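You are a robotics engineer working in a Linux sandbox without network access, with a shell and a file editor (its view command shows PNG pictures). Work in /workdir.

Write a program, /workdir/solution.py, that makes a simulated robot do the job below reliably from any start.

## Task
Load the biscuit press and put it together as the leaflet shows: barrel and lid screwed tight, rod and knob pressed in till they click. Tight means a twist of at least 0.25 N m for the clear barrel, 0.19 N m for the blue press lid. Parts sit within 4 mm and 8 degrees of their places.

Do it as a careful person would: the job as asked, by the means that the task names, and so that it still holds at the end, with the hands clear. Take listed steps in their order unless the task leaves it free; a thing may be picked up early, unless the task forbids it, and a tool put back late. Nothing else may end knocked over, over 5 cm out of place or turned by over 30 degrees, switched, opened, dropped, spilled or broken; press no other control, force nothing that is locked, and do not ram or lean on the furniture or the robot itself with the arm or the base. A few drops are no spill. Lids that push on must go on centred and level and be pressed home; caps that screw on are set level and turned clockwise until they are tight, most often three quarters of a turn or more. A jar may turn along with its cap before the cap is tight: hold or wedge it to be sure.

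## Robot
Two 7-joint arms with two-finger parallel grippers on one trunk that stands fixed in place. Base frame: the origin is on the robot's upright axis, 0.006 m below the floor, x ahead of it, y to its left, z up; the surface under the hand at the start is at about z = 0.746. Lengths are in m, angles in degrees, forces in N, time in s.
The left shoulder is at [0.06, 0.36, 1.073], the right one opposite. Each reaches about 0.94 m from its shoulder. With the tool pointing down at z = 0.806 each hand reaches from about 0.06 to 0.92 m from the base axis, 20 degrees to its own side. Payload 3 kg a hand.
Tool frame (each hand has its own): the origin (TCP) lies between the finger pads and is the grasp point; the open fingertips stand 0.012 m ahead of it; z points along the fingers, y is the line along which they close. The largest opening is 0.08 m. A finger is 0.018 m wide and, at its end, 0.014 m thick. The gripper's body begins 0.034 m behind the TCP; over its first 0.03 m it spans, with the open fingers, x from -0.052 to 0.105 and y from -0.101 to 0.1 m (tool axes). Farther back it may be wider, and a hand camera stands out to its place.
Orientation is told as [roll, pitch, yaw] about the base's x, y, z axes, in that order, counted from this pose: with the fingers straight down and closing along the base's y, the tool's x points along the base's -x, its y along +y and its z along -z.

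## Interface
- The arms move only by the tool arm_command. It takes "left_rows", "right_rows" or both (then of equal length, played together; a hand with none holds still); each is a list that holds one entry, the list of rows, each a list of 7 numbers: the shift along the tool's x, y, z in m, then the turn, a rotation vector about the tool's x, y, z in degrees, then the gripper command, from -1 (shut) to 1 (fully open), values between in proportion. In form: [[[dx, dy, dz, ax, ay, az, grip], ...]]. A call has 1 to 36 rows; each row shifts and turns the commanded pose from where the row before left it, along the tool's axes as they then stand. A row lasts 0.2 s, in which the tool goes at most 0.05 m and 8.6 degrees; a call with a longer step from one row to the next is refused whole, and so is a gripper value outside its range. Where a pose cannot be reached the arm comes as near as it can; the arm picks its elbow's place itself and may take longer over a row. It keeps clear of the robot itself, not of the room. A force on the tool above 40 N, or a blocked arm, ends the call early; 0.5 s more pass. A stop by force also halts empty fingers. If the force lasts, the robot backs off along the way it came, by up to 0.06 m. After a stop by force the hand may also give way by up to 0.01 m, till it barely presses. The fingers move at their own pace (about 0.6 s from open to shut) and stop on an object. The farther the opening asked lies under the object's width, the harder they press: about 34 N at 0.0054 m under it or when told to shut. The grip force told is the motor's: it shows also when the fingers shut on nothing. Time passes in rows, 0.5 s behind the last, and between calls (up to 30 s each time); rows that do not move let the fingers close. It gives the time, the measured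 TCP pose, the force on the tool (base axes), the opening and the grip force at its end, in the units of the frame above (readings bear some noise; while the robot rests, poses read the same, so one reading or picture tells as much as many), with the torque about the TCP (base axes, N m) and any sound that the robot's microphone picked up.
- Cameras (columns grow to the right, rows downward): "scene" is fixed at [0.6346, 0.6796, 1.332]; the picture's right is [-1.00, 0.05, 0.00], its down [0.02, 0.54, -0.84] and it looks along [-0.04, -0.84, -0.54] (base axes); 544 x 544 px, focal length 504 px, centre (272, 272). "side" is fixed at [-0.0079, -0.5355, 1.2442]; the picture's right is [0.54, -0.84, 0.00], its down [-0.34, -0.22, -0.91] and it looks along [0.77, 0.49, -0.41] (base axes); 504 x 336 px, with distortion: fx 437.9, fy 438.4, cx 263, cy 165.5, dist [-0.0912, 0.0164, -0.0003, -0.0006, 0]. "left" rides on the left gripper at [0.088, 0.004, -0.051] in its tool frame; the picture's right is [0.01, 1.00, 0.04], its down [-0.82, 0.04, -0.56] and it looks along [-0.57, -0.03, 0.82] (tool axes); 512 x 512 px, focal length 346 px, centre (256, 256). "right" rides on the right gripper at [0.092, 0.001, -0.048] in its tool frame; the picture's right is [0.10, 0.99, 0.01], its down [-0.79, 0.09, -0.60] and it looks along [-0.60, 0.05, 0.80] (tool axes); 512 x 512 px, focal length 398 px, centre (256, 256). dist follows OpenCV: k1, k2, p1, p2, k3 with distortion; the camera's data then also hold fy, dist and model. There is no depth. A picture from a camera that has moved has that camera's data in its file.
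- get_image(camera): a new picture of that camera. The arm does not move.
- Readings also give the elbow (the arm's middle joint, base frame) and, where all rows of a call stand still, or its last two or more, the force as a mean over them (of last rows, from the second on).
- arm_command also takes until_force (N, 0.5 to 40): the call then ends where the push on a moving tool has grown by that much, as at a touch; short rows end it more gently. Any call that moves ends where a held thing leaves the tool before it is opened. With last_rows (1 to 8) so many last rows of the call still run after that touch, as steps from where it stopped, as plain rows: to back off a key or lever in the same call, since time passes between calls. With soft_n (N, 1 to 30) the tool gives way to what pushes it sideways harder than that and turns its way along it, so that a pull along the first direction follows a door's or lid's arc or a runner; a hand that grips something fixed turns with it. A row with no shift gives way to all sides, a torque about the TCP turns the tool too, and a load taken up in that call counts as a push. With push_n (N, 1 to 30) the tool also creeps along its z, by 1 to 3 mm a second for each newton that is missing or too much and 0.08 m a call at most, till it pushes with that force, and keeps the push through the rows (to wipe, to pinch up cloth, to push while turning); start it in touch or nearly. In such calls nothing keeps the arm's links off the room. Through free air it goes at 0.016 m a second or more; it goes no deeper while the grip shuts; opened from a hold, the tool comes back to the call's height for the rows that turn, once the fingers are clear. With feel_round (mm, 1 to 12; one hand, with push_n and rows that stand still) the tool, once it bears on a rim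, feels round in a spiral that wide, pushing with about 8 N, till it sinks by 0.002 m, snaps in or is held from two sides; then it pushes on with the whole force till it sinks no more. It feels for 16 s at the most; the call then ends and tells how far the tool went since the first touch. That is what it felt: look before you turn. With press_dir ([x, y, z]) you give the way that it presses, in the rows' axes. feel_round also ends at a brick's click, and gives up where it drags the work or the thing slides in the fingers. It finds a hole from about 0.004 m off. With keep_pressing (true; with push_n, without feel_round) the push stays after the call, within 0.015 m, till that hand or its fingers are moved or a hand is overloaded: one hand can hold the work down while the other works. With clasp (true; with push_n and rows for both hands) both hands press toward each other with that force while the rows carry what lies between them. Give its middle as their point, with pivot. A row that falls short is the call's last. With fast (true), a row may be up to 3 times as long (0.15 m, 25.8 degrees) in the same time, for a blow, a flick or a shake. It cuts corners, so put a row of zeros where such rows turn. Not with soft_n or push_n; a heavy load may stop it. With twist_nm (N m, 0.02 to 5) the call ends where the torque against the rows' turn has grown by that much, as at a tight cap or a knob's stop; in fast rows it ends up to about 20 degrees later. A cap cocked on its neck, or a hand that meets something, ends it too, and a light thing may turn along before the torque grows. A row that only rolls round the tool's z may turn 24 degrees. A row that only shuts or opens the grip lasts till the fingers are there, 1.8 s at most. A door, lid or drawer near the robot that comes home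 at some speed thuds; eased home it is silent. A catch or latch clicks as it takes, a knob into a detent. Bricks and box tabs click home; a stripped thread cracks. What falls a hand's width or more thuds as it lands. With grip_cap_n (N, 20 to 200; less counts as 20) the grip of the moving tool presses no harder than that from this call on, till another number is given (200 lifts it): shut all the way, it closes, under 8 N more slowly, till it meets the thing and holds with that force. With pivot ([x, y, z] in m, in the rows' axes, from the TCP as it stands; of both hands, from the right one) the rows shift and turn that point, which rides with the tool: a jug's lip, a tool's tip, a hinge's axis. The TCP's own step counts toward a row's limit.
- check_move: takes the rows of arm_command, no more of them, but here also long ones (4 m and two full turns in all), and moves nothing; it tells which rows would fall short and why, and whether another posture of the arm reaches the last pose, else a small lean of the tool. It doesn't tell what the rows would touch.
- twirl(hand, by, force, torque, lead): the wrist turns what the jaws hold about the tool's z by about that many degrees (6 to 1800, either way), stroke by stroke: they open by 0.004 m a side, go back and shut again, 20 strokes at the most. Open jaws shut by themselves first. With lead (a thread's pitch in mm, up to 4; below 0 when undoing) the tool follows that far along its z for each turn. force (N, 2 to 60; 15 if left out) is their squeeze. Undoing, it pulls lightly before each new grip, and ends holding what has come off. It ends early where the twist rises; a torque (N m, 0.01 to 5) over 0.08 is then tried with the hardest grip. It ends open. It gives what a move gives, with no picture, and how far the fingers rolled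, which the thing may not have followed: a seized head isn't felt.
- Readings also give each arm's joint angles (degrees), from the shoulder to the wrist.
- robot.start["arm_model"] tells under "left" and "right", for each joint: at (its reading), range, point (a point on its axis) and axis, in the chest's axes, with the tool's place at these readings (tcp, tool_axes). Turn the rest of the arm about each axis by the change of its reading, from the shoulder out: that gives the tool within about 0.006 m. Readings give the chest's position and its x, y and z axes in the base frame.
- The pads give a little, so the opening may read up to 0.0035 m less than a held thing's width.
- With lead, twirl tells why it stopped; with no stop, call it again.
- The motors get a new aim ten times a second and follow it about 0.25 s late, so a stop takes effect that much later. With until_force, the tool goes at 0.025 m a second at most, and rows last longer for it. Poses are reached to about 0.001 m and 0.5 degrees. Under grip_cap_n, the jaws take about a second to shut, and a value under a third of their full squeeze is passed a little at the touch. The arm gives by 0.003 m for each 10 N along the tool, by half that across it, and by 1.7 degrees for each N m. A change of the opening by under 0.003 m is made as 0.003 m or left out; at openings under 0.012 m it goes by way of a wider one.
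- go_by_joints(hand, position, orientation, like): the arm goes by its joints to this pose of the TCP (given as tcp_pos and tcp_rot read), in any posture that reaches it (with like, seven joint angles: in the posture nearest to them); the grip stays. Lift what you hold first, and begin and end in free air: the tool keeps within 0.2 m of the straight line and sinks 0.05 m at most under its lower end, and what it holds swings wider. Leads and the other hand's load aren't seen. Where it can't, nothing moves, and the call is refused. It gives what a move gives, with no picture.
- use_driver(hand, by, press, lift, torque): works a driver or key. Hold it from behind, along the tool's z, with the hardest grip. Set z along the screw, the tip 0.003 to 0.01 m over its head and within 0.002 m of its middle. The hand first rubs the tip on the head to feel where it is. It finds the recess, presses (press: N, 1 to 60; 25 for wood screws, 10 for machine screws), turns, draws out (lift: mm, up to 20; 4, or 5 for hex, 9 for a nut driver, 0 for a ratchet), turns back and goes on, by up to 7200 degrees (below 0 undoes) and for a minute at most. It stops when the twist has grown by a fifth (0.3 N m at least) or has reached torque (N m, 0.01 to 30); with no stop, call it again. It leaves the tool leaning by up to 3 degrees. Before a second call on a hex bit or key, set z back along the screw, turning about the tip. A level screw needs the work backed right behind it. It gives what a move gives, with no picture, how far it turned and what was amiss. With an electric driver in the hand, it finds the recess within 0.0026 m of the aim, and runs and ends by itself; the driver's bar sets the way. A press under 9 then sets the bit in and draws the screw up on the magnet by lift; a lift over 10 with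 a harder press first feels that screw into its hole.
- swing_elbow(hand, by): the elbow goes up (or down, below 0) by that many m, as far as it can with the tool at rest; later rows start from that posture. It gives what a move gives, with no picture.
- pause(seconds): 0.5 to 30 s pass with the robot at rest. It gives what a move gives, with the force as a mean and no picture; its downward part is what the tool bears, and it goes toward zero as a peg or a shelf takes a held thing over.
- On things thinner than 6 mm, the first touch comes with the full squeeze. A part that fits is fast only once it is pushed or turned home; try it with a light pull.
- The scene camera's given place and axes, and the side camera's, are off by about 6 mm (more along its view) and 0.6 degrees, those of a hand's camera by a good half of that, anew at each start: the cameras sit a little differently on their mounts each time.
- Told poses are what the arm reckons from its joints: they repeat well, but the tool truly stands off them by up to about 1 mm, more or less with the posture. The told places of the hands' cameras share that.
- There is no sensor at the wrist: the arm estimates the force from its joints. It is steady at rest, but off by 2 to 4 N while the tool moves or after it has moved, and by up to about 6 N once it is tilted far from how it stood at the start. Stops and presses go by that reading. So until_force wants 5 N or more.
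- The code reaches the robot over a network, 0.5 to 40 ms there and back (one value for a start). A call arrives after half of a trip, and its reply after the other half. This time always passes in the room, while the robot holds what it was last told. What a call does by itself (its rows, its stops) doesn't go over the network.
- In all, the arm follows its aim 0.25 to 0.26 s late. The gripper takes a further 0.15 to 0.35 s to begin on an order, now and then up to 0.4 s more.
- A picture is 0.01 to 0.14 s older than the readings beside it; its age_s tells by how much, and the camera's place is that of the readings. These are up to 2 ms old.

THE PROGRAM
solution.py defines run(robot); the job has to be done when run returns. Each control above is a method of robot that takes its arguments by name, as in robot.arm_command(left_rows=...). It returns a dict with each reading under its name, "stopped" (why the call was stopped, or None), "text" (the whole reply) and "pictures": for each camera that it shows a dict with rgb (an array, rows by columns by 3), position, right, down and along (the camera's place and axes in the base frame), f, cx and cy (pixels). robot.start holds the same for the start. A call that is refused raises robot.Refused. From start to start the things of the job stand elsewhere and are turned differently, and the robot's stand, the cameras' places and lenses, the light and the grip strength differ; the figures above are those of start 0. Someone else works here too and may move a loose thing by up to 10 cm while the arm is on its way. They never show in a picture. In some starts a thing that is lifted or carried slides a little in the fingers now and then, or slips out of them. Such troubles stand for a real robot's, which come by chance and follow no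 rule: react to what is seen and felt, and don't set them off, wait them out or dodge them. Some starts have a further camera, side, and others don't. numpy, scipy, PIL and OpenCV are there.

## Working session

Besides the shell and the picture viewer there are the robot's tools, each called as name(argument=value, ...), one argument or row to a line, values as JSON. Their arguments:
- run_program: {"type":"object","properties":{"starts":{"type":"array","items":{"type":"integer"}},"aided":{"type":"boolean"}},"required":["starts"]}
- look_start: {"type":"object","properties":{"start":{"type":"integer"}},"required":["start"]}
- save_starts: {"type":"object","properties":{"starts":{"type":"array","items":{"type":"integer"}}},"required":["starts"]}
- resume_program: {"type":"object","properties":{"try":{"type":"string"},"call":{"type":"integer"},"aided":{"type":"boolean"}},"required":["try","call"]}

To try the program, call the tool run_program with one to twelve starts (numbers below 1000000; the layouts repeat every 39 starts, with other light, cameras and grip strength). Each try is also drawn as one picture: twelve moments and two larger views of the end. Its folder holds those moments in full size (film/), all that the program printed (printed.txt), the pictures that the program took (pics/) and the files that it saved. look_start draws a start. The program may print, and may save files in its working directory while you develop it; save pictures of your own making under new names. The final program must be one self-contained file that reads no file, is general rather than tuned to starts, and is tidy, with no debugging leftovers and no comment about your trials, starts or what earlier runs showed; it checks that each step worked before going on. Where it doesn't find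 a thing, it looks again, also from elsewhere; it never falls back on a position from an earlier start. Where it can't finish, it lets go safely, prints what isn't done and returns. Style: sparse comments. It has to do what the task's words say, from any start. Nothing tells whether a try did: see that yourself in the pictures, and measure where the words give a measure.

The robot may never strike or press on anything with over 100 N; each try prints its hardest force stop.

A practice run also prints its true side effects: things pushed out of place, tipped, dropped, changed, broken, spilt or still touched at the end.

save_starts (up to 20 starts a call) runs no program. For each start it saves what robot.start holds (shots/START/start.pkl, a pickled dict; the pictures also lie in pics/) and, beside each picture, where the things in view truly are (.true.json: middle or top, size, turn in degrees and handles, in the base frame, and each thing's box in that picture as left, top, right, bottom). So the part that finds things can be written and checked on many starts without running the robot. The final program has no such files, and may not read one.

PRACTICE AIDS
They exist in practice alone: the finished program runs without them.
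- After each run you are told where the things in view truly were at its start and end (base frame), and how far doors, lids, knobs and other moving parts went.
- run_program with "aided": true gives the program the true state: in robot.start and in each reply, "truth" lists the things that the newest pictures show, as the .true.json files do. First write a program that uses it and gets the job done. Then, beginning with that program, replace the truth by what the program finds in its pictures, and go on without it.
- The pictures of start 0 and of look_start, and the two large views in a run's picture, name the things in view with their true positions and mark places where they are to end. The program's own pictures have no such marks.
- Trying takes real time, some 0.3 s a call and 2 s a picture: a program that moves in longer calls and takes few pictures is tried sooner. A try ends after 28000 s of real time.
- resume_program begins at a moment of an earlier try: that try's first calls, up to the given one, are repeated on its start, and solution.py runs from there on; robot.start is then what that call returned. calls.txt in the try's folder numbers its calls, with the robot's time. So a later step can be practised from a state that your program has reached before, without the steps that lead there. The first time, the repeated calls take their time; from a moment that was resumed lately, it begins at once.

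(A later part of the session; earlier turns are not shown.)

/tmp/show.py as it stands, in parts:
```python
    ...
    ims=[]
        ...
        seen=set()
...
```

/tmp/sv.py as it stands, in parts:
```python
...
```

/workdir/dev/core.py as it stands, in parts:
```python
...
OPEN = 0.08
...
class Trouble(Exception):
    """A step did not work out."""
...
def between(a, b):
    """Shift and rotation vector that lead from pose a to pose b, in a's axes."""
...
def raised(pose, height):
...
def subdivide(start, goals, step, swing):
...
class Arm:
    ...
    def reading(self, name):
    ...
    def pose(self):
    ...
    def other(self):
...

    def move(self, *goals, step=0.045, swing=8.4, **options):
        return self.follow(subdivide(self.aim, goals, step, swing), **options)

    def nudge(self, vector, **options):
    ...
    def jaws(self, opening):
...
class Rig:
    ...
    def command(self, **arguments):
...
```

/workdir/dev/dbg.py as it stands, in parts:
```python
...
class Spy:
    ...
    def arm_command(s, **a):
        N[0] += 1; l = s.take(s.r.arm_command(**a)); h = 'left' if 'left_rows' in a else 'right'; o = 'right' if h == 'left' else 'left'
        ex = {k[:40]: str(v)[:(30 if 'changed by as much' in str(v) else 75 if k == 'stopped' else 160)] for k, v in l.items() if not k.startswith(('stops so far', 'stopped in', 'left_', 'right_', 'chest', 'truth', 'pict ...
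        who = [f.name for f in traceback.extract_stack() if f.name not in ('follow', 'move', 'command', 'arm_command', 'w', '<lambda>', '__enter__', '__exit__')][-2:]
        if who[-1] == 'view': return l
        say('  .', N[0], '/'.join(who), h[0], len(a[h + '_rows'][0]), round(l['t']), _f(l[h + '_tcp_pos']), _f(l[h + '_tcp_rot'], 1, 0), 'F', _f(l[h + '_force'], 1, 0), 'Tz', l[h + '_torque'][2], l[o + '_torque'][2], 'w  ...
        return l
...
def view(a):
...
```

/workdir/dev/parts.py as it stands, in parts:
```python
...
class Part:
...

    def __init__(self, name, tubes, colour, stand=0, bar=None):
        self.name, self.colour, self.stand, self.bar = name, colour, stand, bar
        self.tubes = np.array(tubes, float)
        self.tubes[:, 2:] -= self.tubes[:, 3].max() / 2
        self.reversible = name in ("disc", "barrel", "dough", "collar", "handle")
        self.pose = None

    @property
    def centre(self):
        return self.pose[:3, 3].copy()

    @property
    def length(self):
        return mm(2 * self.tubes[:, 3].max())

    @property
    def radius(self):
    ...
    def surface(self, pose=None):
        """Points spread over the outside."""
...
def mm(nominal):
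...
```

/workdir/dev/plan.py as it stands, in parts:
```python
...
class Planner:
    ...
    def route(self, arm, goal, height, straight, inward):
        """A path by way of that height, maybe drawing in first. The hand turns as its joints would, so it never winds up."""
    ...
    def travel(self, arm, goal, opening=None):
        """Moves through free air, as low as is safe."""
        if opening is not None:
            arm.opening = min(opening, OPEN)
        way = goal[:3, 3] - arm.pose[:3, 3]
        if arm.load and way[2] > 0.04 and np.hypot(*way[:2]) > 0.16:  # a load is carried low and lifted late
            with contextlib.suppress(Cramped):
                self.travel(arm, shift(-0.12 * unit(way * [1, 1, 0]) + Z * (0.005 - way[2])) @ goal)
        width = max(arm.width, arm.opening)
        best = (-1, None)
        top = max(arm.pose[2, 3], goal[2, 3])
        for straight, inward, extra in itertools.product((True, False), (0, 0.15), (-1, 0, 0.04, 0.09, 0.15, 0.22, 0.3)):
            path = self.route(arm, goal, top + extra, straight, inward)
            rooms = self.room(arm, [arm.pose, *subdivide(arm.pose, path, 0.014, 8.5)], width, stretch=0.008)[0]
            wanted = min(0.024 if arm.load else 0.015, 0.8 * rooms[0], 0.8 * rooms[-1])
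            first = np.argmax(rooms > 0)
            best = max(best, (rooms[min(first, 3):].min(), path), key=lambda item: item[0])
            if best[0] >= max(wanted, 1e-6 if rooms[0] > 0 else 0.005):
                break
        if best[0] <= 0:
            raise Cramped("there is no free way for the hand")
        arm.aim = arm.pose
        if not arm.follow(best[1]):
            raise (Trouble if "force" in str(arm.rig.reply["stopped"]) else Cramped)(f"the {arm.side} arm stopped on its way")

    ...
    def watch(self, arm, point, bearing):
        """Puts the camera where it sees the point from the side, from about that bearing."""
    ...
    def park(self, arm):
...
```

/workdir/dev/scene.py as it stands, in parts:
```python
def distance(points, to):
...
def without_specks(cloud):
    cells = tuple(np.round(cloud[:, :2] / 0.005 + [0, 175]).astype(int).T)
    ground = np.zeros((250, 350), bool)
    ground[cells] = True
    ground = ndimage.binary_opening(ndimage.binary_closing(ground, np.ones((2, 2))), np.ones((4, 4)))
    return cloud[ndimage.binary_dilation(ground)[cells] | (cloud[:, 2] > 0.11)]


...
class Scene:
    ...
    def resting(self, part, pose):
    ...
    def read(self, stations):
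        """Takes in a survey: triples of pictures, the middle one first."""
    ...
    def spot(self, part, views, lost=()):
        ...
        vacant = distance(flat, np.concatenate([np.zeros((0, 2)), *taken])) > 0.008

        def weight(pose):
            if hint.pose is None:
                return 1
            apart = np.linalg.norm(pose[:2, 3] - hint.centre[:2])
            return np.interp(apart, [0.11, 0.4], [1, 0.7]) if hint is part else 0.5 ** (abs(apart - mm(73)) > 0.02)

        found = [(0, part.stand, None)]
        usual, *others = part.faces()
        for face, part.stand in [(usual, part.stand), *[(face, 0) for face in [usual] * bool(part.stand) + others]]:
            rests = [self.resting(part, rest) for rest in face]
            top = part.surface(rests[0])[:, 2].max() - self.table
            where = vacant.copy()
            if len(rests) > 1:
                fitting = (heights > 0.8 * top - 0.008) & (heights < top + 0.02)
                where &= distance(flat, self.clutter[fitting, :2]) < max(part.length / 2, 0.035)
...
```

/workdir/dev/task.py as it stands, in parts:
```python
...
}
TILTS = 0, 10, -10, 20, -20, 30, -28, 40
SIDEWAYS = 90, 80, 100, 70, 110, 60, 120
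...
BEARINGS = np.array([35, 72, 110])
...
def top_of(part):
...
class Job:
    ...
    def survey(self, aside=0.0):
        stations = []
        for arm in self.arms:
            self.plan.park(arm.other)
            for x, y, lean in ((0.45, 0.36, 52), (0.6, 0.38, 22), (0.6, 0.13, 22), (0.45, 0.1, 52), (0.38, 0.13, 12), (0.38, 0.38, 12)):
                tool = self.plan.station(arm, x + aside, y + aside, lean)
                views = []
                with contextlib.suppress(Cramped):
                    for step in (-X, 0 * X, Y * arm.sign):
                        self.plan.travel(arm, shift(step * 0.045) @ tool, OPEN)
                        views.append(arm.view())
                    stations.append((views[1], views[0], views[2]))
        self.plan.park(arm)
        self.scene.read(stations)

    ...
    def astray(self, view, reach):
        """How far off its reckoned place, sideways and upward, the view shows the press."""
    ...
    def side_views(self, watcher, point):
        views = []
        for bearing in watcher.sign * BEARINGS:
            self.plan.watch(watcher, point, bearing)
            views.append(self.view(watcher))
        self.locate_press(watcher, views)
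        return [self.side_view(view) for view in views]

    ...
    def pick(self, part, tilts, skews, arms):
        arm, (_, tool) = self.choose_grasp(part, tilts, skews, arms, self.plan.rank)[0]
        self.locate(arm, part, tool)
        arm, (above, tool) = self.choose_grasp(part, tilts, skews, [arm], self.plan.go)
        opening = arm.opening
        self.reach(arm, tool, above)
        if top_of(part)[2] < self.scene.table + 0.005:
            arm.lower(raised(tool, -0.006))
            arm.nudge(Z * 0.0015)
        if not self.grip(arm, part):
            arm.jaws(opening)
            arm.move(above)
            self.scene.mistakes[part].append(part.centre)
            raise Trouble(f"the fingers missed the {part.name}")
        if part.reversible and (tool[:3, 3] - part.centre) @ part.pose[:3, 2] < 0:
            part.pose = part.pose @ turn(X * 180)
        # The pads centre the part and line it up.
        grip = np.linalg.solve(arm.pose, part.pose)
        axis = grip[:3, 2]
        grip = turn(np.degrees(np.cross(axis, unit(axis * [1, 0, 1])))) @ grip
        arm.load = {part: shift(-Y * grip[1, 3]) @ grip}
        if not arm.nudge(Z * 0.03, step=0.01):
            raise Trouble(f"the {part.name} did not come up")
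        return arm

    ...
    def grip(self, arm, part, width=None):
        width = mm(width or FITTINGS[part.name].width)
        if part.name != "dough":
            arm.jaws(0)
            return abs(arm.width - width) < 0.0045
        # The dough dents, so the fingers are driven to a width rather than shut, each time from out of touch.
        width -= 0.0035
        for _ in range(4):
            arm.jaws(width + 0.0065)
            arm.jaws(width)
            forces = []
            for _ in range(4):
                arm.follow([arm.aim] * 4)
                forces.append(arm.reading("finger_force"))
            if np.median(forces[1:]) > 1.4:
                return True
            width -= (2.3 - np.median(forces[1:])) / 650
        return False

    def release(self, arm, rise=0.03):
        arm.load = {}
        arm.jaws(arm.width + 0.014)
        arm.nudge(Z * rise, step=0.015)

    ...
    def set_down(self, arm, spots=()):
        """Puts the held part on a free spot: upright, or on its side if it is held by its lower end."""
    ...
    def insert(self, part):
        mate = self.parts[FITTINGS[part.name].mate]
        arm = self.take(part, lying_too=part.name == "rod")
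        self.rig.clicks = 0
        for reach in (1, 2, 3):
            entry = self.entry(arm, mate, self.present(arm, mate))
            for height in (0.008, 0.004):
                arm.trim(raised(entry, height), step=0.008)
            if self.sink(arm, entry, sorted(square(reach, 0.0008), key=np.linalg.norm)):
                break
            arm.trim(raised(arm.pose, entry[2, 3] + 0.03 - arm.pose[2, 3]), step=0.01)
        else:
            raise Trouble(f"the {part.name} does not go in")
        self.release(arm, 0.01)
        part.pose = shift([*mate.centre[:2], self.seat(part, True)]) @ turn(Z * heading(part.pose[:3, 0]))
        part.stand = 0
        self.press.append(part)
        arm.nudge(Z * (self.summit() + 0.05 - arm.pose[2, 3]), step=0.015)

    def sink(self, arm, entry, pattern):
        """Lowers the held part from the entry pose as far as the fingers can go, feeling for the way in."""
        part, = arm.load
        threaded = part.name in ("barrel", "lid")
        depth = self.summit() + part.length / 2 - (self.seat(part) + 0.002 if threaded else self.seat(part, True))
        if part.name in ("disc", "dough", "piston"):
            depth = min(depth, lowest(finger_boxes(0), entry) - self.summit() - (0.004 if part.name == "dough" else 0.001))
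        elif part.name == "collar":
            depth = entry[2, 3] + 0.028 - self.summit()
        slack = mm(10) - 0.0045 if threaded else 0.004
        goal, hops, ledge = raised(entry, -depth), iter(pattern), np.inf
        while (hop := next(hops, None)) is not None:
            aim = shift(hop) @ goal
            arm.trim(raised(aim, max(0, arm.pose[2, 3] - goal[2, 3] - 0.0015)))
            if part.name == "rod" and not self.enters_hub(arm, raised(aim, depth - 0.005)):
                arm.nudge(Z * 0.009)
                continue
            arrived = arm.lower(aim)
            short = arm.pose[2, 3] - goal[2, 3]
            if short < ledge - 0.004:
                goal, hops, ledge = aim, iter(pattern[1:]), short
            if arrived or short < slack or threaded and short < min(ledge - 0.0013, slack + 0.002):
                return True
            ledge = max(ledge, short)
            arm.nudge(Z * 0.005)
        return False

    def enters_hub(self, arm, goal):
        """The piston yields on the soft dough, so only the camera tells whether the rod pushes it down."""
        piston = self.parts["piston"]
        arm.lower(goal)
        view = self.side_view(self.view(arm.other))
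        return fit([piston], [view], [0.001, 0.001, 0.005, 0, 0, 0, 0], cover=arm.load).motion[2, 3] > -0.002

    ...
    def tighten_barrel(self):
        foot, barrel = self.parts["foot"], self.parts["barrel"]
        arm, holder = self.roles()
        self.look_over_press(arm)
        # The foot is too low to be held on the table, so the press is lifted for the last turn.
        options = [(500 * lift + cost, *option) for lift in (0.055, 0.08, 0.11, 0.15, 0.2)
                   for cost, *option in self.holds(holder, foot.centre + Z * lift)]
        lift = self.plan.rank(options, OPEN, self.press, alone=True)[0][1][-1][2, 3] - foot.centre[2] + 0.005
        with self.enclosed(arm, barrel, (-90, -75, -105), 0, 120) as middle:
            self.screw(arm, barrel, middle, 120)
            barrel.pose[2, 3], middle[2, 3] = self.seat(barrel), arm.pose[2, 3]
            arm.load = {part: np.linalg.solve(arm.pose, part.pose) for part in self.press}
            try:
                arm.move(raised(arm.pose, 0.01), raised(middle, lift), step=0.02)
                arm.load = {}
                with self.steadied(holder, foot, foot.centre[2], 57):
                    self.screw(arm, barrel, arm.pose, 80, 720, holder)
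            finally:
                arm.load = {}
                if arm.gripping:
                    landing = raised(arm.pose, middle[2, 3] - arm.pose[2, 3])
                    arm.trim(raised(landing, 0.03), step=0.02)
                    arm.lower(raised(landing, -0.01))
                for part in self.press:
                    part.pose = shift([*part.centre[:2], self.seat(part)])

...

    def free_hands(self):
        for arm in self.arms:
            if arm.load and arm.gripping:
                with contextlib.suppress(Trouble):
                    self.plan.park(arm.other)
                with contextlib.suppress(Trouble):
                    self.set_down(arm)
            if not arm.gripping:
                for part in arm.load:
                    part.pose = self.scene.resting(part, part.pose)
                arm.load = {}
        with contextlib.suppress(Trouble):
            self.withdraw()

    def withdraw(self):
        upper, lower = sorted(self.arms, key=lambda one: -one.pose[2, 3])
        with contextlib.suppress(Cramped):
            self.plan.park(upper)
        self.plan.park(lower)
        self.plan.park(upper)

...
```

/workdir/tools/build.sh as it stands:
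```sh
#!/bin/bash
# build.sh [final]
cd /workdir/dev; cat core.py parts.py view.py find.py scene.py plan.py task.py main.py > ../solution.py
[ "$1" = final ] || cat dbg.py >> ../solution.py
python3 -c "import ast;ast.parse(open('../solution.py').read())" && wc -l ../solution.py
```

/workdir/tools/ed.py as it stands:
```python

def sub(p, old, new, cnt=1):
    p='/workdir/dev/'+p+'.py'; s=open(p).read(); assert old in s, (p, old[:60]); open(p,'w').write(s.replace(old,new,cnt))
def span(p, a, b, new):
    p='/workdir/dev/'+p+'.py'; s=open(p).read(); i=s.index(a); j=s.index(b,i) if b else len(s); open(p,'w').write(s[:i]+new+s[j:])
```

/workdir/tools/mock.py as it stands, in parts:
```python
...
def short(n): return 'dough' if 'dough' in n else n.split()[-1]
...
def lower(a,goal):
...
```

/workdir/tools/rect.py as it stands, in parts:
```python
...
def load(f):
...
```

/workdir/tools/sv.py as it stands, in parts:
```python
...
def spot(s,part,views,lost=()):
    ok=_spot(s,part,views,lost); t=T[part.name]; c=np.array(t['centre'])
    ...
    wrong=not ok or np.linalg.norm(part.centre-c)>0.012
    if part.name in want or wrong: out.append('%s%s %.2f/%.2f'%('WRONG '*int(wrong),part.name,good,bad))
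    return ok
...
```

```bash
cd /workdir && cat > /tmp/e.py <<'EOF'
exec(open('/workdir/tools/ed.py').read())
span('scene','        def weight(pose):','        found = [(0, part.stand, None)]','''        cluttered = distance(flat, without_specks(self.clutter)[:, :2]) < 0.004

        def weight(pose):
            """How likely the place is: near the last one, and with bare table round it."""
            near = np.linalg.norm(flat - pose[:2, 3], axis=1) < 0.09
            ring = np.abs(distance(flat[near], part.surface(pose)[:, :2]) - 0.026) < 0.008
            alone = 1 if part.stand else 1 - 0.8 * cluttered[near][ring].sum() / max(1, ring.sum())
            if hint.pose is None:
                return alone
            apart = np.linalg.norm(pose[:2, 3] - hint.centre[:2])
            if hint is part:
                return alone * np.interp(apart, [0.11, 0.4], [1, 0.7])
            return alone * (1 if part.stand and abs(apart - mm(73)) < 0.02 else 0.5)

''')
sub('scene','''    return cloud[ndimage.binary_dilation(ground)[cells] | (cloud[:, 2] > 0.11)]''','''    crowd = cKDTree(cloud).query_ball_point(cloud, 0.04, return_length=True)
    return cloud[np.where(cloud[:, 2] > 0.11, crowd > 12, ndimage.binary_dilation(ground)[cells])]''')
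sub('../tools/sv',"good,bad))","good,bad)+' '+F(max([x for x in s.found if x[0]==bad],key=lambda x:x[0])[2][:3,3]-c,d=0)*int(bad>0.7*good))")
EOF
python3 /tmp/e.py; cat > tools/svall.sh <<'EOF'
cd /workdir; (timeout 570 python3 -W ignore tools/sv.py $1 0 > /tmp/a.txt 2>&1 & timeout 570 python3 -W ignore tools/sv.py $1 1 > /tmp/b.txt 2>&1; wait); cat /tmp/a.txt /tmp/b.txt | sort | cut -c1-120
EOF
time bash tools/svall.sh rod,barrel
```

```text
028_start133 rod 0.28/0.14  barrel 0.42/0.24  looks 0.29 lone 12
031_start124 rod 0.25/0.16  barrel 0.47/0.22  looks 0.33 lone 3
031_start137 rod 0.25/0.15  barrel 0.44/0.21  looks 0.34 lone 2
032_start121 rod 0.38/0.15  barrel 0.34/0.28 [196 62 -1] looks 0.34 lone 5
033_start140 rod 0.23/0.18 [255 -200 -0] barrel 0.38/0.22  looks 0.28 lone 0
033_start141 rod 0.26/0.21 [-44 396 0] barrel 0.38/0.20  looks 0.31 lone 13
043_start139 rod 0.29/0.15  barrel 0.37/0.22  looks 0.31 lone 3
043_start142 rod 0.32/0.19  barrel 0.42/0.18  looks 0.35 lone 0
044_start138 rod 0.24/0.20 [16 123 -3] barrel 0.38/0.21  looks 0.32 lone 26
044_start143 rod 0.26/0.17  barrel 0.36/0.17  looks 0.30 lone 20
044_start146 rod 0.21/0.18 [-76 225 -50] barrel 0.49/0.21  looks 0.25 lone 5
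044_start147 rod 0.20/0.17 [61 113 2] barrel 0.35/0.19  looks 0.31 lone 22
044_start148 rod 0.34/0.17  barrel 0.46/0.18  looks 0.36 lone 1
044_start149 rod 0.38/0.16  barrel 0.28/0.19  looks 0.37 lone 4
real	3m26.543s
user	6m29.889s
sys	0m0.538s
```

```bash
cd /workdir && cat > /tmp/q.py <<'EOF'
import pickle,glob,numpy as np
for d in sorted(glob.glob('/workdir/runs/0[34]*/log.pkl')):
    l=pickle.load(open(d,'rb'))[0]; out=[]
    for n,m in (('barrel','foot'),('lid','barrel')):
        es=[e for e in l if n in e['press'] and 'foot' in e['press'] and n in e['T'] and m in e['T'] and e['T'][n]['call']==e['n']]
        if not es: continue
        for e in (es[0],es[-1]):
            T=e['T']; out.append('%s %.1f'%(n[0],1e3*(T[m]['foot_top_z'][1]-T[n]['foot_top_z'][0])/e['k']))
    if out: print(d.split('/')[3],'%.2f'%l[-1]['k'],*out)
EOF
python3 /tmp/q.py
```

```text
031_start121 1.02 b 2.9 b 9.8
031_start124 1.02 b 3.9 b 8.8
031_start137 1.02 b 3.9 b 9.8 l 4.9 l 10.8
031_start138 0.95 b 5.3 b 10.6
032_start140 0.93 b 4.3 b 10.8
033_start140 0.93 b 4.3 b 10.8 l 4.3 l 9.7
033_start141 1.05 b 4.8 b 10.5
034_start138 0.96 b 5.2 b 10.4 l 10.4 l 10.4
036_start138 0.96 b 10.4 b 10.4
037_start138 0.96 b 10.4 b 10.4
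039_start138 0.96 b 10.4 b 10.4
040_start138 0.96 b 10.4 b 10.4
042_start142 0.93 b 4.3 b 10.8 l 4.3 l 9.7
042_start143 0.94 b 4.3 b 9.6 l 5.3 l 10.7
043_start138 0.96 b 5.2 b 5.2
043_start139 0.98 b 5.1 b 10.2 l 5.1 l 10.2
043_start142 0.93 b 4.3 b 10.8 l 4.3 l 9.7
043_start143 0.93 b 4.3 b 4.3
044_start138 0.96 b 5.2 b 10.5 l 5.2 l 10.5
044_start143 0.93 b 4.3 b 9.6
044_start147 0.93 b 3.2 b 9.7
044_start148 1.01 b 4.0 b 9.9 l 4.0 l 9.9
044_start149 1.08 b 2.8 b 10.2 l 2.8 l 10.2
```

```bash
cd /workdir && cat > /tmp/e.py <<'EOF'
exec(open('/workdir/tools/ed.py').read())
span('core','''    @property
    def gripping''','    def move(self','''    def squeeze(self):
        """The grip force, read a few times over, as a light one flickers."""
        forces = []
        for _ in range(3):
            self.play([self.aim] * 2)
            forces.append(self.reading("finger_force"))
        return np.median(forces)

    def gripping(self):
        return self.width > 0.002 and (self.reading("finger_force") > 0.7 or self.squeeze() > 0.4)

    def play(self, poses, **options):
        grip = float(min(1, 2 * self.opening / OPEN - 1))
        rows = [[*np.concatenate(between(a, b)).tolist(), grip] for a, b in zip([self.aim, *poses], poses)]
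        self.aim = poses[-1]
        return self.rig.command(**{f"{self.side}_rows": [rows]}, **options)

    def follow(self, path, **options):
        """Plays one row per pose; returns False if the arm stopped early."""
        alarms = 0
        while path:
            piece, path = path[:36], path[36:]
            if self.play(piece, **options):
                continue
            alarms += 1  # a light grip on a soft part gives false ones
            if "left the tool" not in str(self.rig.reply["stopped"]) or alarms > 12:
                return False
            if self.load and not self.gripping():
                raise Trouble(f"the {list(self.load)[-1].name} slipped out of the fingers")
            left = [np.linalg.norm(np.hstack(between(self.aim, pose)) * np.repeat([300, 1], 3)) for pose in piece]
            path = subdivide(self.aim, piece[np.argmin(left):], 0.045, 8.5) + path
        return True

''')
sub('task','arm.gripping','arm.gripping()',9)
span('task','''        # The dough dents''','    def release','''        # The dough dents, so the fingers are driven to a width rather than shut: just narrow enough to lift it.
        tool = arm.aim
        for pinch in (0.003, 0.0045, 0.006, 0.0075):
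            arm.jaws(width + 0.008)
            arm.jaws(width - pinch)
            arm.follow([tool] * 8)
            arm.move(raised(tool, 0.012), step=0.004)
            held = arm.squeeze() > 1.15
            arm.move(tool, step=0.004)
            if held:
                return True
        return False

''')
sub('task','''        if not arm.nudge(Z * 0.03, step=0.01):
            raise Trouble(f"the {part.name} did not come up")
''','''        if not (arm.nudge(Z * 0.03, step=0.01) and arm.gripping()):
            raise Trouble(f"the {part.name} did not come up")
        self.scene.mistakes[part].clear()
''')
sub('task','''            self.plan.watch(watcher, point, bearing)
            views''','''            with contextlib.suppress(Cramped):
                self.plan.watch(watcher, point, bearing)
            views''')
sub('task','''key=np.linalg.norm)):
                break
''','''key=np.linalg.norm)):
                break
            if part.name in THREADED and self.caught(arm):
                break
''')
sub('task','threaded = part.name in ("barrel", "lid")','threaded = part.name in THREADED')
sub('task','TILTS = 0','THREADED = "barrel", "lid"\nTILTS = 0')
sub('task','    def enters_hub','''    def caught(self, arm):
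        """Whether the held part's thread has taken hold right at the rim: the press then comes up with it."""
        self.plan.watch(arm.other, top_of(self.press[-1]), arm.other.sign * BEARINGS[1])
        arm.nudge(Z * 0.004)
        try:
            return self.astray(self.view(arm.other), 0.012)[2] > 0.004
        finally:
            arm.lower(raised(arm.pose, -0.01))

    def enters_hub''')
span('task','    def free_hands','    def withdraw','''    def free_hands(self):
        for arm in self.arms:
            load = list(arm.load)
            if load and arm.gripping():
                with contextlib.suppress(Trouble):
                    self.plan.park(arm.other)
                with contextlib.suppress(Trouble):
                    self.set_down(arm)
            if arm.load and arm.gripping():
                with contextlib.suppress(Trouble):
                    arm.lower(raised(arm.pose, self.scene.table - load[0].surface()[:, 2].min()))
                self.release(arm)
            for part in load:
                part.pose = self.scene.resting(part, part.pose)
            arm.load = {}
        with contextlib.suppress(Trouble):
            self.withdraw()

''')
sub('plan','''        top = max(arm.pose[2, 3], goal[2, 3])
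        for straight, inward, extra in itertools.product((True, False), (0, 0.15), (-1, 0, 0.04, 0.09, 0.15, 0.22, 0.3)):
            path = self.route(arm, goal, top + extra, straight, inward)
''','''        low, top = sorted((arm.pose[2, 3], goal[2, 3]))
        heights = [0, *np.arange(low + 0.06, top - 0.03, 0.07)[:2], *(top + np.array([0, 0.04, 0.09, 0.15, 0.22, 0.3]))]
        for straight, inward, height in itertools.product((True, False), (0, 0.15), heights):
            path = self.route(arm, goal, height, straight, inward)
''')
sub('dbg',"not in ('follow', ","not in ('play', 'follow', ")
EOF
python3 /tmp/e.py; tools/build.sh; (python3 -W ignore tools/mock.py 14 17 > /tmp/a.txt & python3 -W ignore tools/mock.py 25 37 >/tmp/b.txt; wait); cat /tmp/a.txt /tmp/b.txt | sed 's/<[^>]*>//g; s/  */ /g' | cut -c1-200
cp /tmp/sv.py tools/cache.py
```

```text
1863 ../solution.py
 14 right [772 10 790 -8 0 139] [ 586 65 795 -113 90 0] ...........................................xxx!!!!
 14 left [751 146 832 0 0 0] [577 50 837 0 0 -75] ........................................xx
 14 left [852 2 783 0 40 165] [591 -3 788 0 40 105] .....................................................................xxxx
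 14 right [ 496 -256 778 0 0 -60] [ 484 -127 783 0 0 0] .............................xxxx
 14 right [635 -53 781 0 0 -45] [588 -40 786 0 0 75] .........................................xxxxxx
14 [ 0.47 -0.01] fooR(4) disL barR lidR43 barL screw25 screw11 douL pisR rodL lidR43 screw8 colL40 hanR hanR knoR(4) | 927s 557c 155p cpu27
 17 left [743 16 792 16 -14 3] [ 553 -46 797 0 75 -105] ...........................................xxxxxxx
 17 left [ 600 -297 786 0 43 165] [ 510 -175 791 0 43 105] ............................................................................x
 17 right [ 681 -121 796 0 0 30] [557 -41 801 0 0 75] ..............................xxxx
 17 right [762 -90 785 0 0 0] [568 -18 790 0 0 75] ........................................xxx
 17 right [709 -81 783 0 0 -15] [567 -22 788 0 0 75] ...................................xxxxxxx
17 [0.46 0.02] fooR40(4) disL barL-14(4) lidL43 barR47 barR45 barR screw25 screw5 douL(4) pisR rodR lidL43 screw10 colR(4) hanR(4) knoR | 971s 571c 157p cpu25
 25 left [ 800 254 799 0 0 -137] [519 -9 804 105 90 0] ............................................xxx
 25 left [725 49 787 0 0 27] [598 24 792 0 0 0] .................................xxxxx
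 25 left [634 119 789 0 0 0] [575 73 794 0 0 -75] ..................................xxx
25 [0.48 0. ] fooL(3) disL barL(4) lidL43 barR47 barR45 barR screw25 screw5 douL pisL(4) rodL lidL43 screw7 colL(4) hanL(4) knoL(3) | 949s 572c 157p cpu23
 37 right [794 -43 795 -8 0 111] [ 633 37 800 -128 90 0] .................................................x
 37 right [ 534 -482 798 0 0 0] [ 493 -119 803 0 0 75] ............................................x
37 [0.48 0. ] fooR disR barR(4) lidR43(4) barL47 barL45 barL screw25 screw9 douR pisR(4) rodR lidR43 screw8 colR hanR knoR | 969s 574c 157p cpu20
```

```bash
cd /workdir && cat > /tmp/e.py <<'EOF'
exec(open('/workdir/tools/ed.py').read())
span('scene','        def weight(pose):','        found = [(0, part.stand, None)]','''        def weight(pose):
            """How likely the place is: near the last one, with bare table round it, or the rod's in the disc's block."""
            near = np.linalg.norm(flat - pose[:2, 3], axis=1) < 0.09
            ring = np.abs(distance(flat[near], part.surface(pose)[:, :2]) - 0.026) < 0.008
            crowded = cluttered[near][ring].sum() / max(1, ring.sum())
            apart = 0 if hint.pose is None else np.linalg.norm(pose[:2, 3] - hint.centre[:2])
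            if hint is not part and part.stand:
                return min(1, 0.6 + crowded) * 0.5 ** (abs(apart - mm(73)) > 0.02)
            nearness = np.interp(apart, [0.11, 0.4], [1, 0.7]) if hint is part else 0.5
            return nearness * (1 if part.stand else 1 - 0.8 * crowded)

''')
EOF
python3 /tmp/e.py; tools/build.sh; bash tools/svall.sh rod | cut -c5-60 | paste - -
```

```text
1862 ../solution.py
start133 rod 0.28/0.14  looks 0.29 lone 12	start124 rod 0.25/0.16  looks 0.33 lone 3
start137 rod 0.25/0.15  looks 0.34 lone 2	start121 rod 0.38/0.15  looks 0.34 lone 5
start140 rod 0.23/0.18 [255 -200 -0] looks 0.28 lone 0	start141 rod 0.26/0.14  looks 0.31 lone 13
start139 rod 0.29/0.14  looks 0.31 lone 3	start142 rod 0.32/0.19  looks 0.35 lone 0
start138 rod 0.24/0.19 [16 123 -3] looks 0.32 lone 26	start143 rod 0.26/0.17  looks 0.30 lone 20
start146 WRONG rod 0.16/0.18 [-76 225 -50] looks 0.42 lo	start147 rod 0.20/0.17 [61 113 2] looks 0.31 lone 22
start148 rod 0.34/0.16  looks 0.36 lone 1	start149 rod 0.38/0.15  looks 0.37 lone 4
```

run_program(
  starts=[143,146,147,150,151,152],
  aided=true,
)

```text
start 143: the program ran to its end; ended at 1645 s after 1151 calls; force stops 0; side effects: none; picture: runs/046_start143/film.png
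truly, at the start (base frame, m): press foot middle [0.681, 0.048, 0.746], turned 25.0 degrees; star disc middle [0.571, 0.071, 0.764], turned -129.0 degrees; chilled dough log middle [0.557, 0.29, 0.771], turned -86.0 degrees; white piston middle [0.535, -0.177, 0.747], turned -54.0 degrees; red dosing collar middle [0.772, -0.028, 0.743], turned -59.0 degrees; black cross handle middle [0.721, -0.096, 0.742], turned 162.0 degrees; clear barrel middle [0.813, 0.095, 0.757], turned 22.0 degrees; piston rod middle [0.541, 0.01, 0.781], turned -3.0 degrees; blue press lid middle [0.654, -0.304, 0.746], turned -55.0 degrees; blue end knob middle [0.691, 0.204, 0.743], turned 36.0 degrees; parts holder middle [0.559, 0.043, 0.749], turned -118.0 degrees; biscuit chimney middle [0.654, 0.398, 0.753], turned -49.0 degrees; biscuit fence middle [0.771, 0.281, 0.759], turned -88.0 degrees; red lollipop middle [0.831, 0.262, 0.774], turned -88.0 degrees; biscuit fence middle [0.768, 0.38, 0.759], turned -88.0 degrees; biscuit rack middle [0.799, 0.331, 0.743], turned -88.0 degrees
truly, at the end (base frame, m): press foot middle [0.413, -0.033, 0.746], turned -65.0 degrees; star disc middle [0.414, -0.033, 0.747], turned 35.0 degrees; chilled dough log middle [0.412, -0.034, 0.786], turned -174.0 degrees; white piston middle [0.413, -0.033, 0.836], turned 8.0 degrees; red dosing collar middle [0.413, -0.033, 0.865], turned 4.0 degrees; black cross handle middle [0.413, -0.033, 0.903], turned 179.0 degrees; clear barrel middle [0.413, -0.033, 0.795], turned 21.0 degrees; piston rod middle [0.413, -0.033, 0.877], turned -152.0 degrees; blue press lid middle [0.413, -0.033, 0.844], turned 103.0 degrees; blue end knob middle [0.413, -0.033, 0.92], turned -39.0 degrees; biscuit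 chimney middle [0.654, 0.398, 0.753], turned -49.0 degrees
Could not click in the rod: the rod slipped out of the fingers
Could not click in the rod: the press is not where it was

start 146: the program ran to its end; ended at 1710 s after 1223 calls; force stops 0; side effects: none; picture: runs/046_start146/film.png
truly, at the start (base frame, m): press foot middle [0.667, 0.01, 0.743], turned -1.0 degrees; star disc middle [0.648, 0.287, 0.764], turned -75.0 degrees; chilled dough log middle [0.404, 0.119, 0.772], turned -115.0 degrees; white piston middle [0.573, 0.125, 0.745], turned -177.0 degrees; red dosing collar middle [0.666, 0.068, 0.74], turned 169.0 degrees; black cross handle middle [0.752, 0.059, 0.739], turned -66.0 degrees; clear barrel middle [0.774, 0.311, 0.755], turned -69.0 degrees; piston rod middle [0.678, 0.223, 0.783], turned -11.0 degrees; blue press lid middle [0.815, -0.057, 0.744], turned -67.0 degrees; blue end knob middle [0.735, -0.133, 0.74], turned -35.0 degrees; biscuit chimney middle [0.542, 0.461, 0.748], turned -41.0 degrees; red lollipop middle [0.676, 0.436, 0.768], turned -83.0 degrees; biscuit fence middle [0.617, 0.447, 0.754], turned -83.0 degrees; parts holder middle [0.659, 0.261, 0.747], turned -63.0 degrees; biscuit tree middle [0.668, 0.503, 0.769], turned -83.0 degrees; biscuit fence middle [0.606, 0.541, 0.754], turned -83.0 degrees
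truly, at the end (base frame, m): press foot middle [0.485, -0.015, 0.743], turned 14.0 degrees; star disc middle [0.485, -0.015, 0.744], turned -34.0 degrees; chilled dough log middle [0.484, -0.015, 0.788], turned 164.0 degrees; white piston middle [0.486, -0.014, 0.845], turned 105.0 degrees; red dosing collar middle [0.485, -0.014, 0.877], turned 95.0 degrees; black cross handle middle [0.485, -0.014, 0.92], turned 1.0 degrees; clear barrel middle [0.485, -0.015, 0.799], turned 32.0 degrees; piston rod middle [0.486, -0.014, 0.891], turned -88.0 degrees; blue press lid middle [0.485, -0.015, 0.854], turned 170.0 degrees; blue end knob middle [0.486, -0.014, 0.939], turned 113.0 degrees; biscuit chimney middle [0.542, 0.461, 0.748], turned -41.0 degrees; biscuit fence middle [0.617, 0.447, 0.754], turned -83.0 degrees; red lollipop middle [0.676, 0.436, 0.768], turned -83.0 degrees; biscuit fence middle [0.606, 0.541, 0.754], turned -83.0 degrees; biscuit tree middle [0.668, 0.503, 0.769], turned -83.0 degrees; biscuit rack middle [0.64, 0.498, 0.739], turned -83.0 degrees
Could not click in the rod: the rod slipped out of the fingers
Could not click on the knob: the knob is not to be seen in the fingers

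start 147: the program ran to its end; ended at 1359 s after 1037 calls; force stops 0; side effects: none; picture: runs/046_start147/film.png
truly, at the start (base frame, m): press foot middle [0.715, -0.257, 0.747], turned -127.0 degrees; star disc middle [0.703, 0.106, 0.765], turned 83.0 degrees; chilled dough log middle [0.788, 0.074, 0.772], turned 91.0 degrees; white piston middle [0.553, -0.28, 0.748], turned -158.0 degrees; red dosing collar middle [0.554, -0.133, 0.743], turned -77.0 degrees; black cross handle middle [0.84, -0.169, 0.743], turned 68.0 degrees; clear barrel middle [0.798, -0.007, 0.757], turned 167.0 degrees; piston rod middle [0.684, 0.045, 0.782], turned -162.0 degrees; blue press lid middle [0.791, -0.415, 0.747], turned 64.0 degrees; blue end knob middle [0.773, -0.211, 0.744], turned 99.0 degrees; red lollipop middle [0.8, 0.196, 0.772], turned -92.0 degrees; biscuit fence middle [0.745, 0.217, 0.758], turned -92.0 degrees; parts holder middle [0.696, 0.08, 0.75], turned -109.0 degrees; biscuit chimney middle [0.667, 0.315, 0.754], turned -83.0 degrees; biscuit tree middle [0.802, 0.263, 0.773], turned -92.0 degrees; biscuit fence middle [0.748, 0.309, 0.758], turned -92.0 degrees
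truly, at the end (base frame, m): press foot middle [0.478, -0.001, 0.747], turned -138.0 degrees; star disc middle [0.479, -0.001, 0.748], turned 149.0 degrees; chilled dough log middle [0.478, -0.002, 0.786], turned 26.0 degrees; white piston middle [0.479, -0.001, 0.837], turned -83.0 degrees; red dosing collar middle [0.554, -0.133, 0.743], turned -77.0 degrees; black cross handle middle [0.84, -0.169, 0.743], turned 68.0 degrees; clear barrel middle [0.478, -0.001, 0.796], turned 169.0 degrees; piston rod middle [0.684, 0.045, 0.782], turned -162.0 degrees; blue press lid middle [0.79, -0.415, 0.747], turned 64.0 degrees; blue end knob middle [0.773, -0.211, 0.744], turned 99.0 degrees; biscuit chimney middle [0.667, 0.315, 0.754], turned -83.0 degrees
Could not screw in the barrel: the barrel is not where it was seen
Could not click in the rod: the rod is not where it was seen
Could not click in the rod: the rod is not where it was seen
Could not click in the rod: the rod is not where it was seen
Could not click in the rod: the rod is not where it was seen
Not done: click in the rod, screw on the lid, slip on the collar, slip on the handle, click on the knob

start 150: the program ran to its end; ended at 1220 s after 1001 calls; force stops 0; side effects: none; picture: runs/046_start150/film.png
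truly, at the start (base frame, m): press foot middle [0.503, -0.223, 0.746], turned -132.0 degrees; star disc middle [0.762, 0.067, 0.767], turned 118.0 degrees; chilled dough log middle [0.622, 0.048, 0.775], turned 145.0 degrees; white piston middle [0.598, -0.374, 0.747], turned -99.0 degrees; red dosing collar middle [0.489, -0.051, 0.742], turned 102.0 degrees; black cross handle middle [0.778, -0.252, 0.741], turned 87.0 degrees; clear barrel middle [0.68, -0.22, 0.758], turned 31.0 degrees; piston rod middle [0.756, -0.014, 0.786], turned -61.0 degrees; blue press lid middle [0.742, -0.13, 0.746], turned -161.0 degrees; blue end knob middle [0.551, -0.087, 0.742], turned -73.0 degrees
truly, at the end (base frame, m): press foot middle [0.464, 0.034, 0.746], turned -140.0 degrees; star disc middle [0.465, 0.033, 0.747], turned -61.0 degrees; chilled dough log middle [0.466, 0.035, 0.791], turned 91.0 degrees; white piston middle [0.598, -0.374, 0.747], turned -99.0 degrees; red dosing collar middle [0.496, -0.248, 0.742], turned 101.0 degrees; black cross handle middle [0.778, -0.252, 0.741], turned 87.0 degrees; clear barrel middle [0.464, 0.034, 0.802], turned 22.0 degrees; piston rod middle [0.756, -0.014, 0.786], turned -61.0 degrees; blue press lid middle [0.741, -0.132, 0.746], turned -160.0 degrees; blue end knob middle [0.551, -0.087, 0.742], turned -73.0 degrees; biscuit chimney middle [0.678, 0.317, 0.751], turned -52.0 degrees
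Could not lay in the star disc: the disc is not to be seen in the fingers
Could not load the dough: the dough is not to be seen in the fingers
Could not load the dough: the dough cannot be taken
Could not load the dough: the dough cannot be taken
Could not load the dough: the dough cannot be taken
Not done: load the dough, put in the piston, click in the rod, screw on the lid, slip on the collar, slip on the handle, click on the knob

start 151: the program ran to its end; ended at 1748 s after 1234 calls; force stops 0; side effects: none; picture: runs/046_start151/film.png
truly, at the start (base frame, m): press foot middle [0.611, -0.209, 0.749], turned 106.0 degrees; star disc middle [0.671, 0.002, 0.768], turned 60.0 degrees; chilled dough log middle [0.741, 0.109, 0.775], turned -92.0 degrees; white piston middle [0.657, -0.334, 0.75], turned -142.0 degrees; red dosing collar middle [0.793, -0.179, 0.746], turned 16.0 degrees; black cross handle middle [0.889, -0.377, 0.745], turned 113.0 degrees; clear barrel middle [0.806, -0.105, 0.76], turned -169.0 degrees; piston rod middle [0.634, -0.05, 0.784], turned 176.0 degrees; blue press lid middle [0.699, -0.193, 0.749], turned -59.0 degrees; blue end knob middle [0.8, -0.023, 0.746], turned 45.0 degrees; red lollipop middle [0.747, 0.252, 0.775], turned -120.0 degrees; biscuit fence middle [0.707, 0.297, 0.761], turned -120.0 degrees; biscuit tree middle [0.781, 0.311, 0.776], turned -120.0 degrees; biscuit chimney middle [0.622, 0.349, 0.757], turned -36.0 degrees; biscuit rack middle [0.756, 0.324, 0.746], turned -120.0 degrees; biscuit fence middle [0.755, 0.38, 0.761], turned -120.0 degrees
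truly, at the end (base frame, m): press foot middle [0.479, -0.001, 0.749], turned 66.0 degrees; star disc middle [0.479, 0.0, 0.75], turned -69.0 degrees; chilled dough log middle [0.478, 0.0, 0.789], turned -174.0 degrees; white piston middle [0.48, 0.0, 0.839], turned -59.0 degrees; red dosing collar middle [0.479, 0.0, 0.868], turned 92.0 degrees; black cross handle middle [0.479, -0.001, 0.906], turned 169.0 degrees; clear barrel middle [0.479, -0.001, 0.798], turned 112.0 degrees; piston rod middle [0.48, 0.0, 0.88], turned -119.0 degrees; blue press lid middle [0.479, -0.001, 0.847], turned -1.0 degrees; blue end knob middle [0.48, 0.0, 0.923], turned 87.0 degrees
Could not put in the piston: the piston slipped out of the fingers

start 152: the program ran to its end; ended at 2099 s after 1268 calls; force stops 0; side effects: none; picture: runs/046_start152/film.png
truly, at the start (base frame, m): press foot middle [0.75, 0.184, 0.757], turned -60.0 degrees; star disc middle [0.621, 0.268, 0.776], turned -121.0 degrees; chilled dough log middle [0.803, 0.355, 0.784], turned -158.0 degrees; white piston middle [0.815, -0.222, 0.758], turned -57.0 degrees; red dosing collar middle [0.806, -0.142, 0.753], turned 89.0 degrees; black cross handle middle [0.691, 0.117, 0.752], turned 40.0 degrees; clear barrel middle [0.652, -0.09, 0.768], turned -74.0 degrees; piston rod middle [0.616, 0.198, 0.794], turned -18.0 degrees; blue press lid middle [0.659, -0.2, 0.757], turned 21.0 degrees; blue end knob middle [0.531, 0.062, 0.754], turned -151.0 degrees; red lollipop middle [0.726, 0.365, 0.783], turned -100.0 degrees; parts holder middle [0.621, 0.237, 0.76], turned -97.0 degrees; biscuit fence middle [0.672, 0.395, 0.769], turned -100.0 degrees; biscuit chimney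 middle [0.576, 0.504, 0.762], turned -70.0 degrees; biscuit tree middle [0.739, 0.434, 0.784], turned -100.0 degrees; biscuit fence middle [0.689, 0.491, 0.769], turned -100.0 degrees
truly, at the end (base frame, m): press foot middle [0.473, -0.004, 0.757], turned -84.0 degrees; star disc middle [0.474, -0.003, 0.758], turned 97.0 degrees; chilled dough log middle [0.803, 0.355, 0.784], turned -158.0 degrees; white piston middle [0.815, -0.222, 0.758], turned -57.0 degrees; red dosing collar middle [0.806, -0.142, 0.753], turned 89.0 degrees; black cross handle middle [0.691, 0.117, 0.752], turned 40.0 degrees; clear barrel middle [0.473, -0.004, 0.809], turned 75.0 degrees; piston rod middle [0.616, 0.198, 0.794], turned -18.0 degrees; blue press lid middle [0.497, -0.25, 0.757], turned -39.0 degrees; blue end knob middle [0.531, 0.062, 0.754], turned -151.0 degrees; biscuit chimney middle [0.576, 0.504, 0.762], turned -70.0 degrees; biscuit fence middle [0.672, 0.395, 0.769], turned -100.0 degrees; biscuit fence middle [0.689, 0.491, 0.769], turned -100.0 degrees; red lollipop middle [0.726, 0.365, 0.783], turned -100.0 degrees; parts holder middle [0.621, 0.237, 0.76], turned -97.0 degrees; biscuit rack middle [0.709, 0.437, 0.753], turned -100.0 degrees
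Could not screw in the barrel: the barrel does not get tight
Could not screw in the barrel: the barrel does not get tight
Could not screw in the barrel: the barrel does not get tight
Could not screw in the barrel: the barrel does not get tight
Not done: screw in the barrel, load the dough, put in the piston, click in the rod, screw on the lid, slip on the collar, slip on the handle, click on the knob
```

```bash
cd /workdir && cat > tools/short.sh <<'EOF'
#!/bin/bash
# short.sh RUN FROM TO: call, who, z, yaw, Fz, own Tz, other Tz, width, grip
sed -n "/$2/,/$3/{p;/$3/q}" /workdir/runs/$1/trace.txt | tr -d '[]' | awk '/^  \./{printf "%s %s%s z%s y%s F%s T%s,%s w%s:%d%s; ", $2,substr($3,index($3,"/")+1,2),$4,$9,$12,$16,$18,$19,$21,$22,(/!!/?"!":""); next}{print ""; print}' | cut -c1-${W:-2500}
EOF
chmod +x tools/short.sh; grep -n 'screw\b' runs/046_start152/trace.txt | grep '>' | head -3; W=2600 tools/short.sh 046_start152 '> screw' 'FAILED'
```

```text
295: > screw 391 right barrel  
478: > screw 641 right barrel  
663: > screw 893 right barrel  

 > screw 391 right barrel  
392 jar z855.0 y90 F2 T0.09,-0.26 w66.5:0; 393 scr z855.6 y150 F0 T-0.02,-0.24 w66.5:0; 394 jar z855.5 y150 F0 T-0.03,-0.25 w46.0:42; 395 scr z855.5 y150 F7 T-0.04,-0.24 w46.0:42; 396 scr z854.8 y30 F9 T0.16,-0.23 w46.0:41; 397 nur z854.8 y30 F1 T0.13,-0.22 w46.0:42; 398 jar z854.7 y30 F1 T0.13,-0.23 w67.3:0; 399 scr z854.1 y150 F0 T0.09,-0.25 w67.3:0; 400 jar z854.0 y150 F0 T0.06,-0.24 w46.0:42; 401 scr z853.9 y150 F5 T0.04,-0.25 w46.0:42; 402 scr z853.3 y30 F7 T0.08,-0.26 w46.0:41; 403 nur z853.4 y30 F1 T0.06,-0.25 w46.0:41; 404 jar z852.2 y30 F0 T0.08,-0.25 w67.3:0; 405 scr z853.8 y150 F-1 T0.14,-0.23 w67.3:0; 406 jar z854.4 y150 F-1 T0.07,-0.22 w46.0:41; 407 scr z854.3 y150 F7 T0.09,-0.21 w46.0:41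; 408 scr z853.8 y30 F8 T0.17,-0.19 w46.0:41; 409 nur z853.9 y30 F0 T0.15,-0.2 w46.0:41; 410 jar z853.7 y30 F-0 T0.09,-0.2 w66.9:0; 411 scr z853.5 y150 F0 T0.17,-0.21 w66.9:0; 412 jar z853.4 y150 F0 T0.17,-0.21 w46.0:42; 413 scr z853.3 y150 F8 T0.16,-0.2 w46.0:42; 414 scr z852.5 y30 F9 T0.09,-0.2 w46.0:42; 415 nur z852.5 y30 F3 T0.07,-0.2 w46.0:41; 416 jar z851.7 y30 F0 T0.1,-0.2 w66.9:0; 417 scr z852.5 y150 F1 T0.1,-0.26 w66.9:0; 418 jar z852.5 y150 F1 T0.11,-0.26 w46.0:41; 419 scr z852.5 y150 F6 T0.11,-0.27 w46.0:41; 420 scr z852.1 y30 F6 T0.06,-0.23 w46.0:41; 421 nur z852.0 y30 F-0 T0.08,-0.23 w46.0:42; 422 jar z851.9 y30 F-0 T0.01,-0.23 w66.9:0; 423 scr z852.8 y150 F-1 T0.01,-0.17 w66.9:0; 424 jar z852.4 y150 F0 T-0.02,-0.17 w46.0:42; 425 scr z852.4 y150 F8 T-0.04,-0.18 w46.0:41; 426 scr z851.9 y42 F7 T0.09,-0.16 w46.0:41; 427 scr z851.8 y30 F5 T0.14,-0.16 w46.0:42; 428 nur z853.2 y30 F0 T0.09,-0.15 w46.0:41; 429 jar z853.1 y30 F0 T0.08,-0.16 w66.9:0; 430 scr z850.6 y150 F-0 T0.22,-0.12 w66.9:0; 431 jar z851.1 y150 F0 T0.24,-0.12 w46.0:42; 432 scr z851.1 y150 F8 T0.24,-0.11 w46.0:42; 433 scr z851.1 y42 F6 T0.1,-0.16 w46.0:41; 434 scr z851.2 y30 F7 T0.17,-0.14 w46.0:41; 435 nur z851.3 y30 F0 T0.16,-0.14 w46.0:41; 436 jar z851.8 y30 F0 T0.21,-0.15 w66.9:0; 437 scr z851.5 y150 F-0 T0.14,-0.08 w66.9:0; 438 jar z851.3 y150 F0 T0.17,-0.07 w46.0:41; 439 scr z851.3 y150 F8 T0.17,-0.06 w46.0:42; 440 scr z851.5 y42 F6 T0.2,-0.06 w46.0:41; 441 scr z851.5 y30 F5 T0.14,-0.06 w46.0:42; 442 nur z852.7 y30 F-1 T0.16,-0.06 w46.0:42; 443 jar z852.5 y30 F0 T0.09,-0.06 w66.9:0; 444 scr z852.1 y150 F0 T0.11,-0.09 w66.9:0; 445 jar z852.1 y150 F0 T0.11,-0.1 w46.0:42; 446 scr z851.9 y150 F8 T0.09,-0.09 w46.0:42; 447 scr z852.2 y42 F7 T0.18,-0.1 w46.0:42; 448 scr z852.2 y30 F6 T0.16,-0.1 w46.0:41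; 449 nur z853.5 y30 F-1 T0.15,-0.1 w46.0:41; 450 jar z853.4 y30 F-0 T0.2,-0.09 w66.
 < screw 512 TROUBLE the barrel does not get tight
513 jar z854.8 y30 F-2 T0.07,-0.09 w66.5:0; 514 nur z889.7 y30 F-2 T0.03,-0.09 w66.5:0; 
 < tighten_barrel 514 TROUBLE the barrel does not get tight

FAILED 514 screw in the barrel Trouble('the barrel does not get tight') 'fit_barrel', 'tighten_barrel', 'screw'
```

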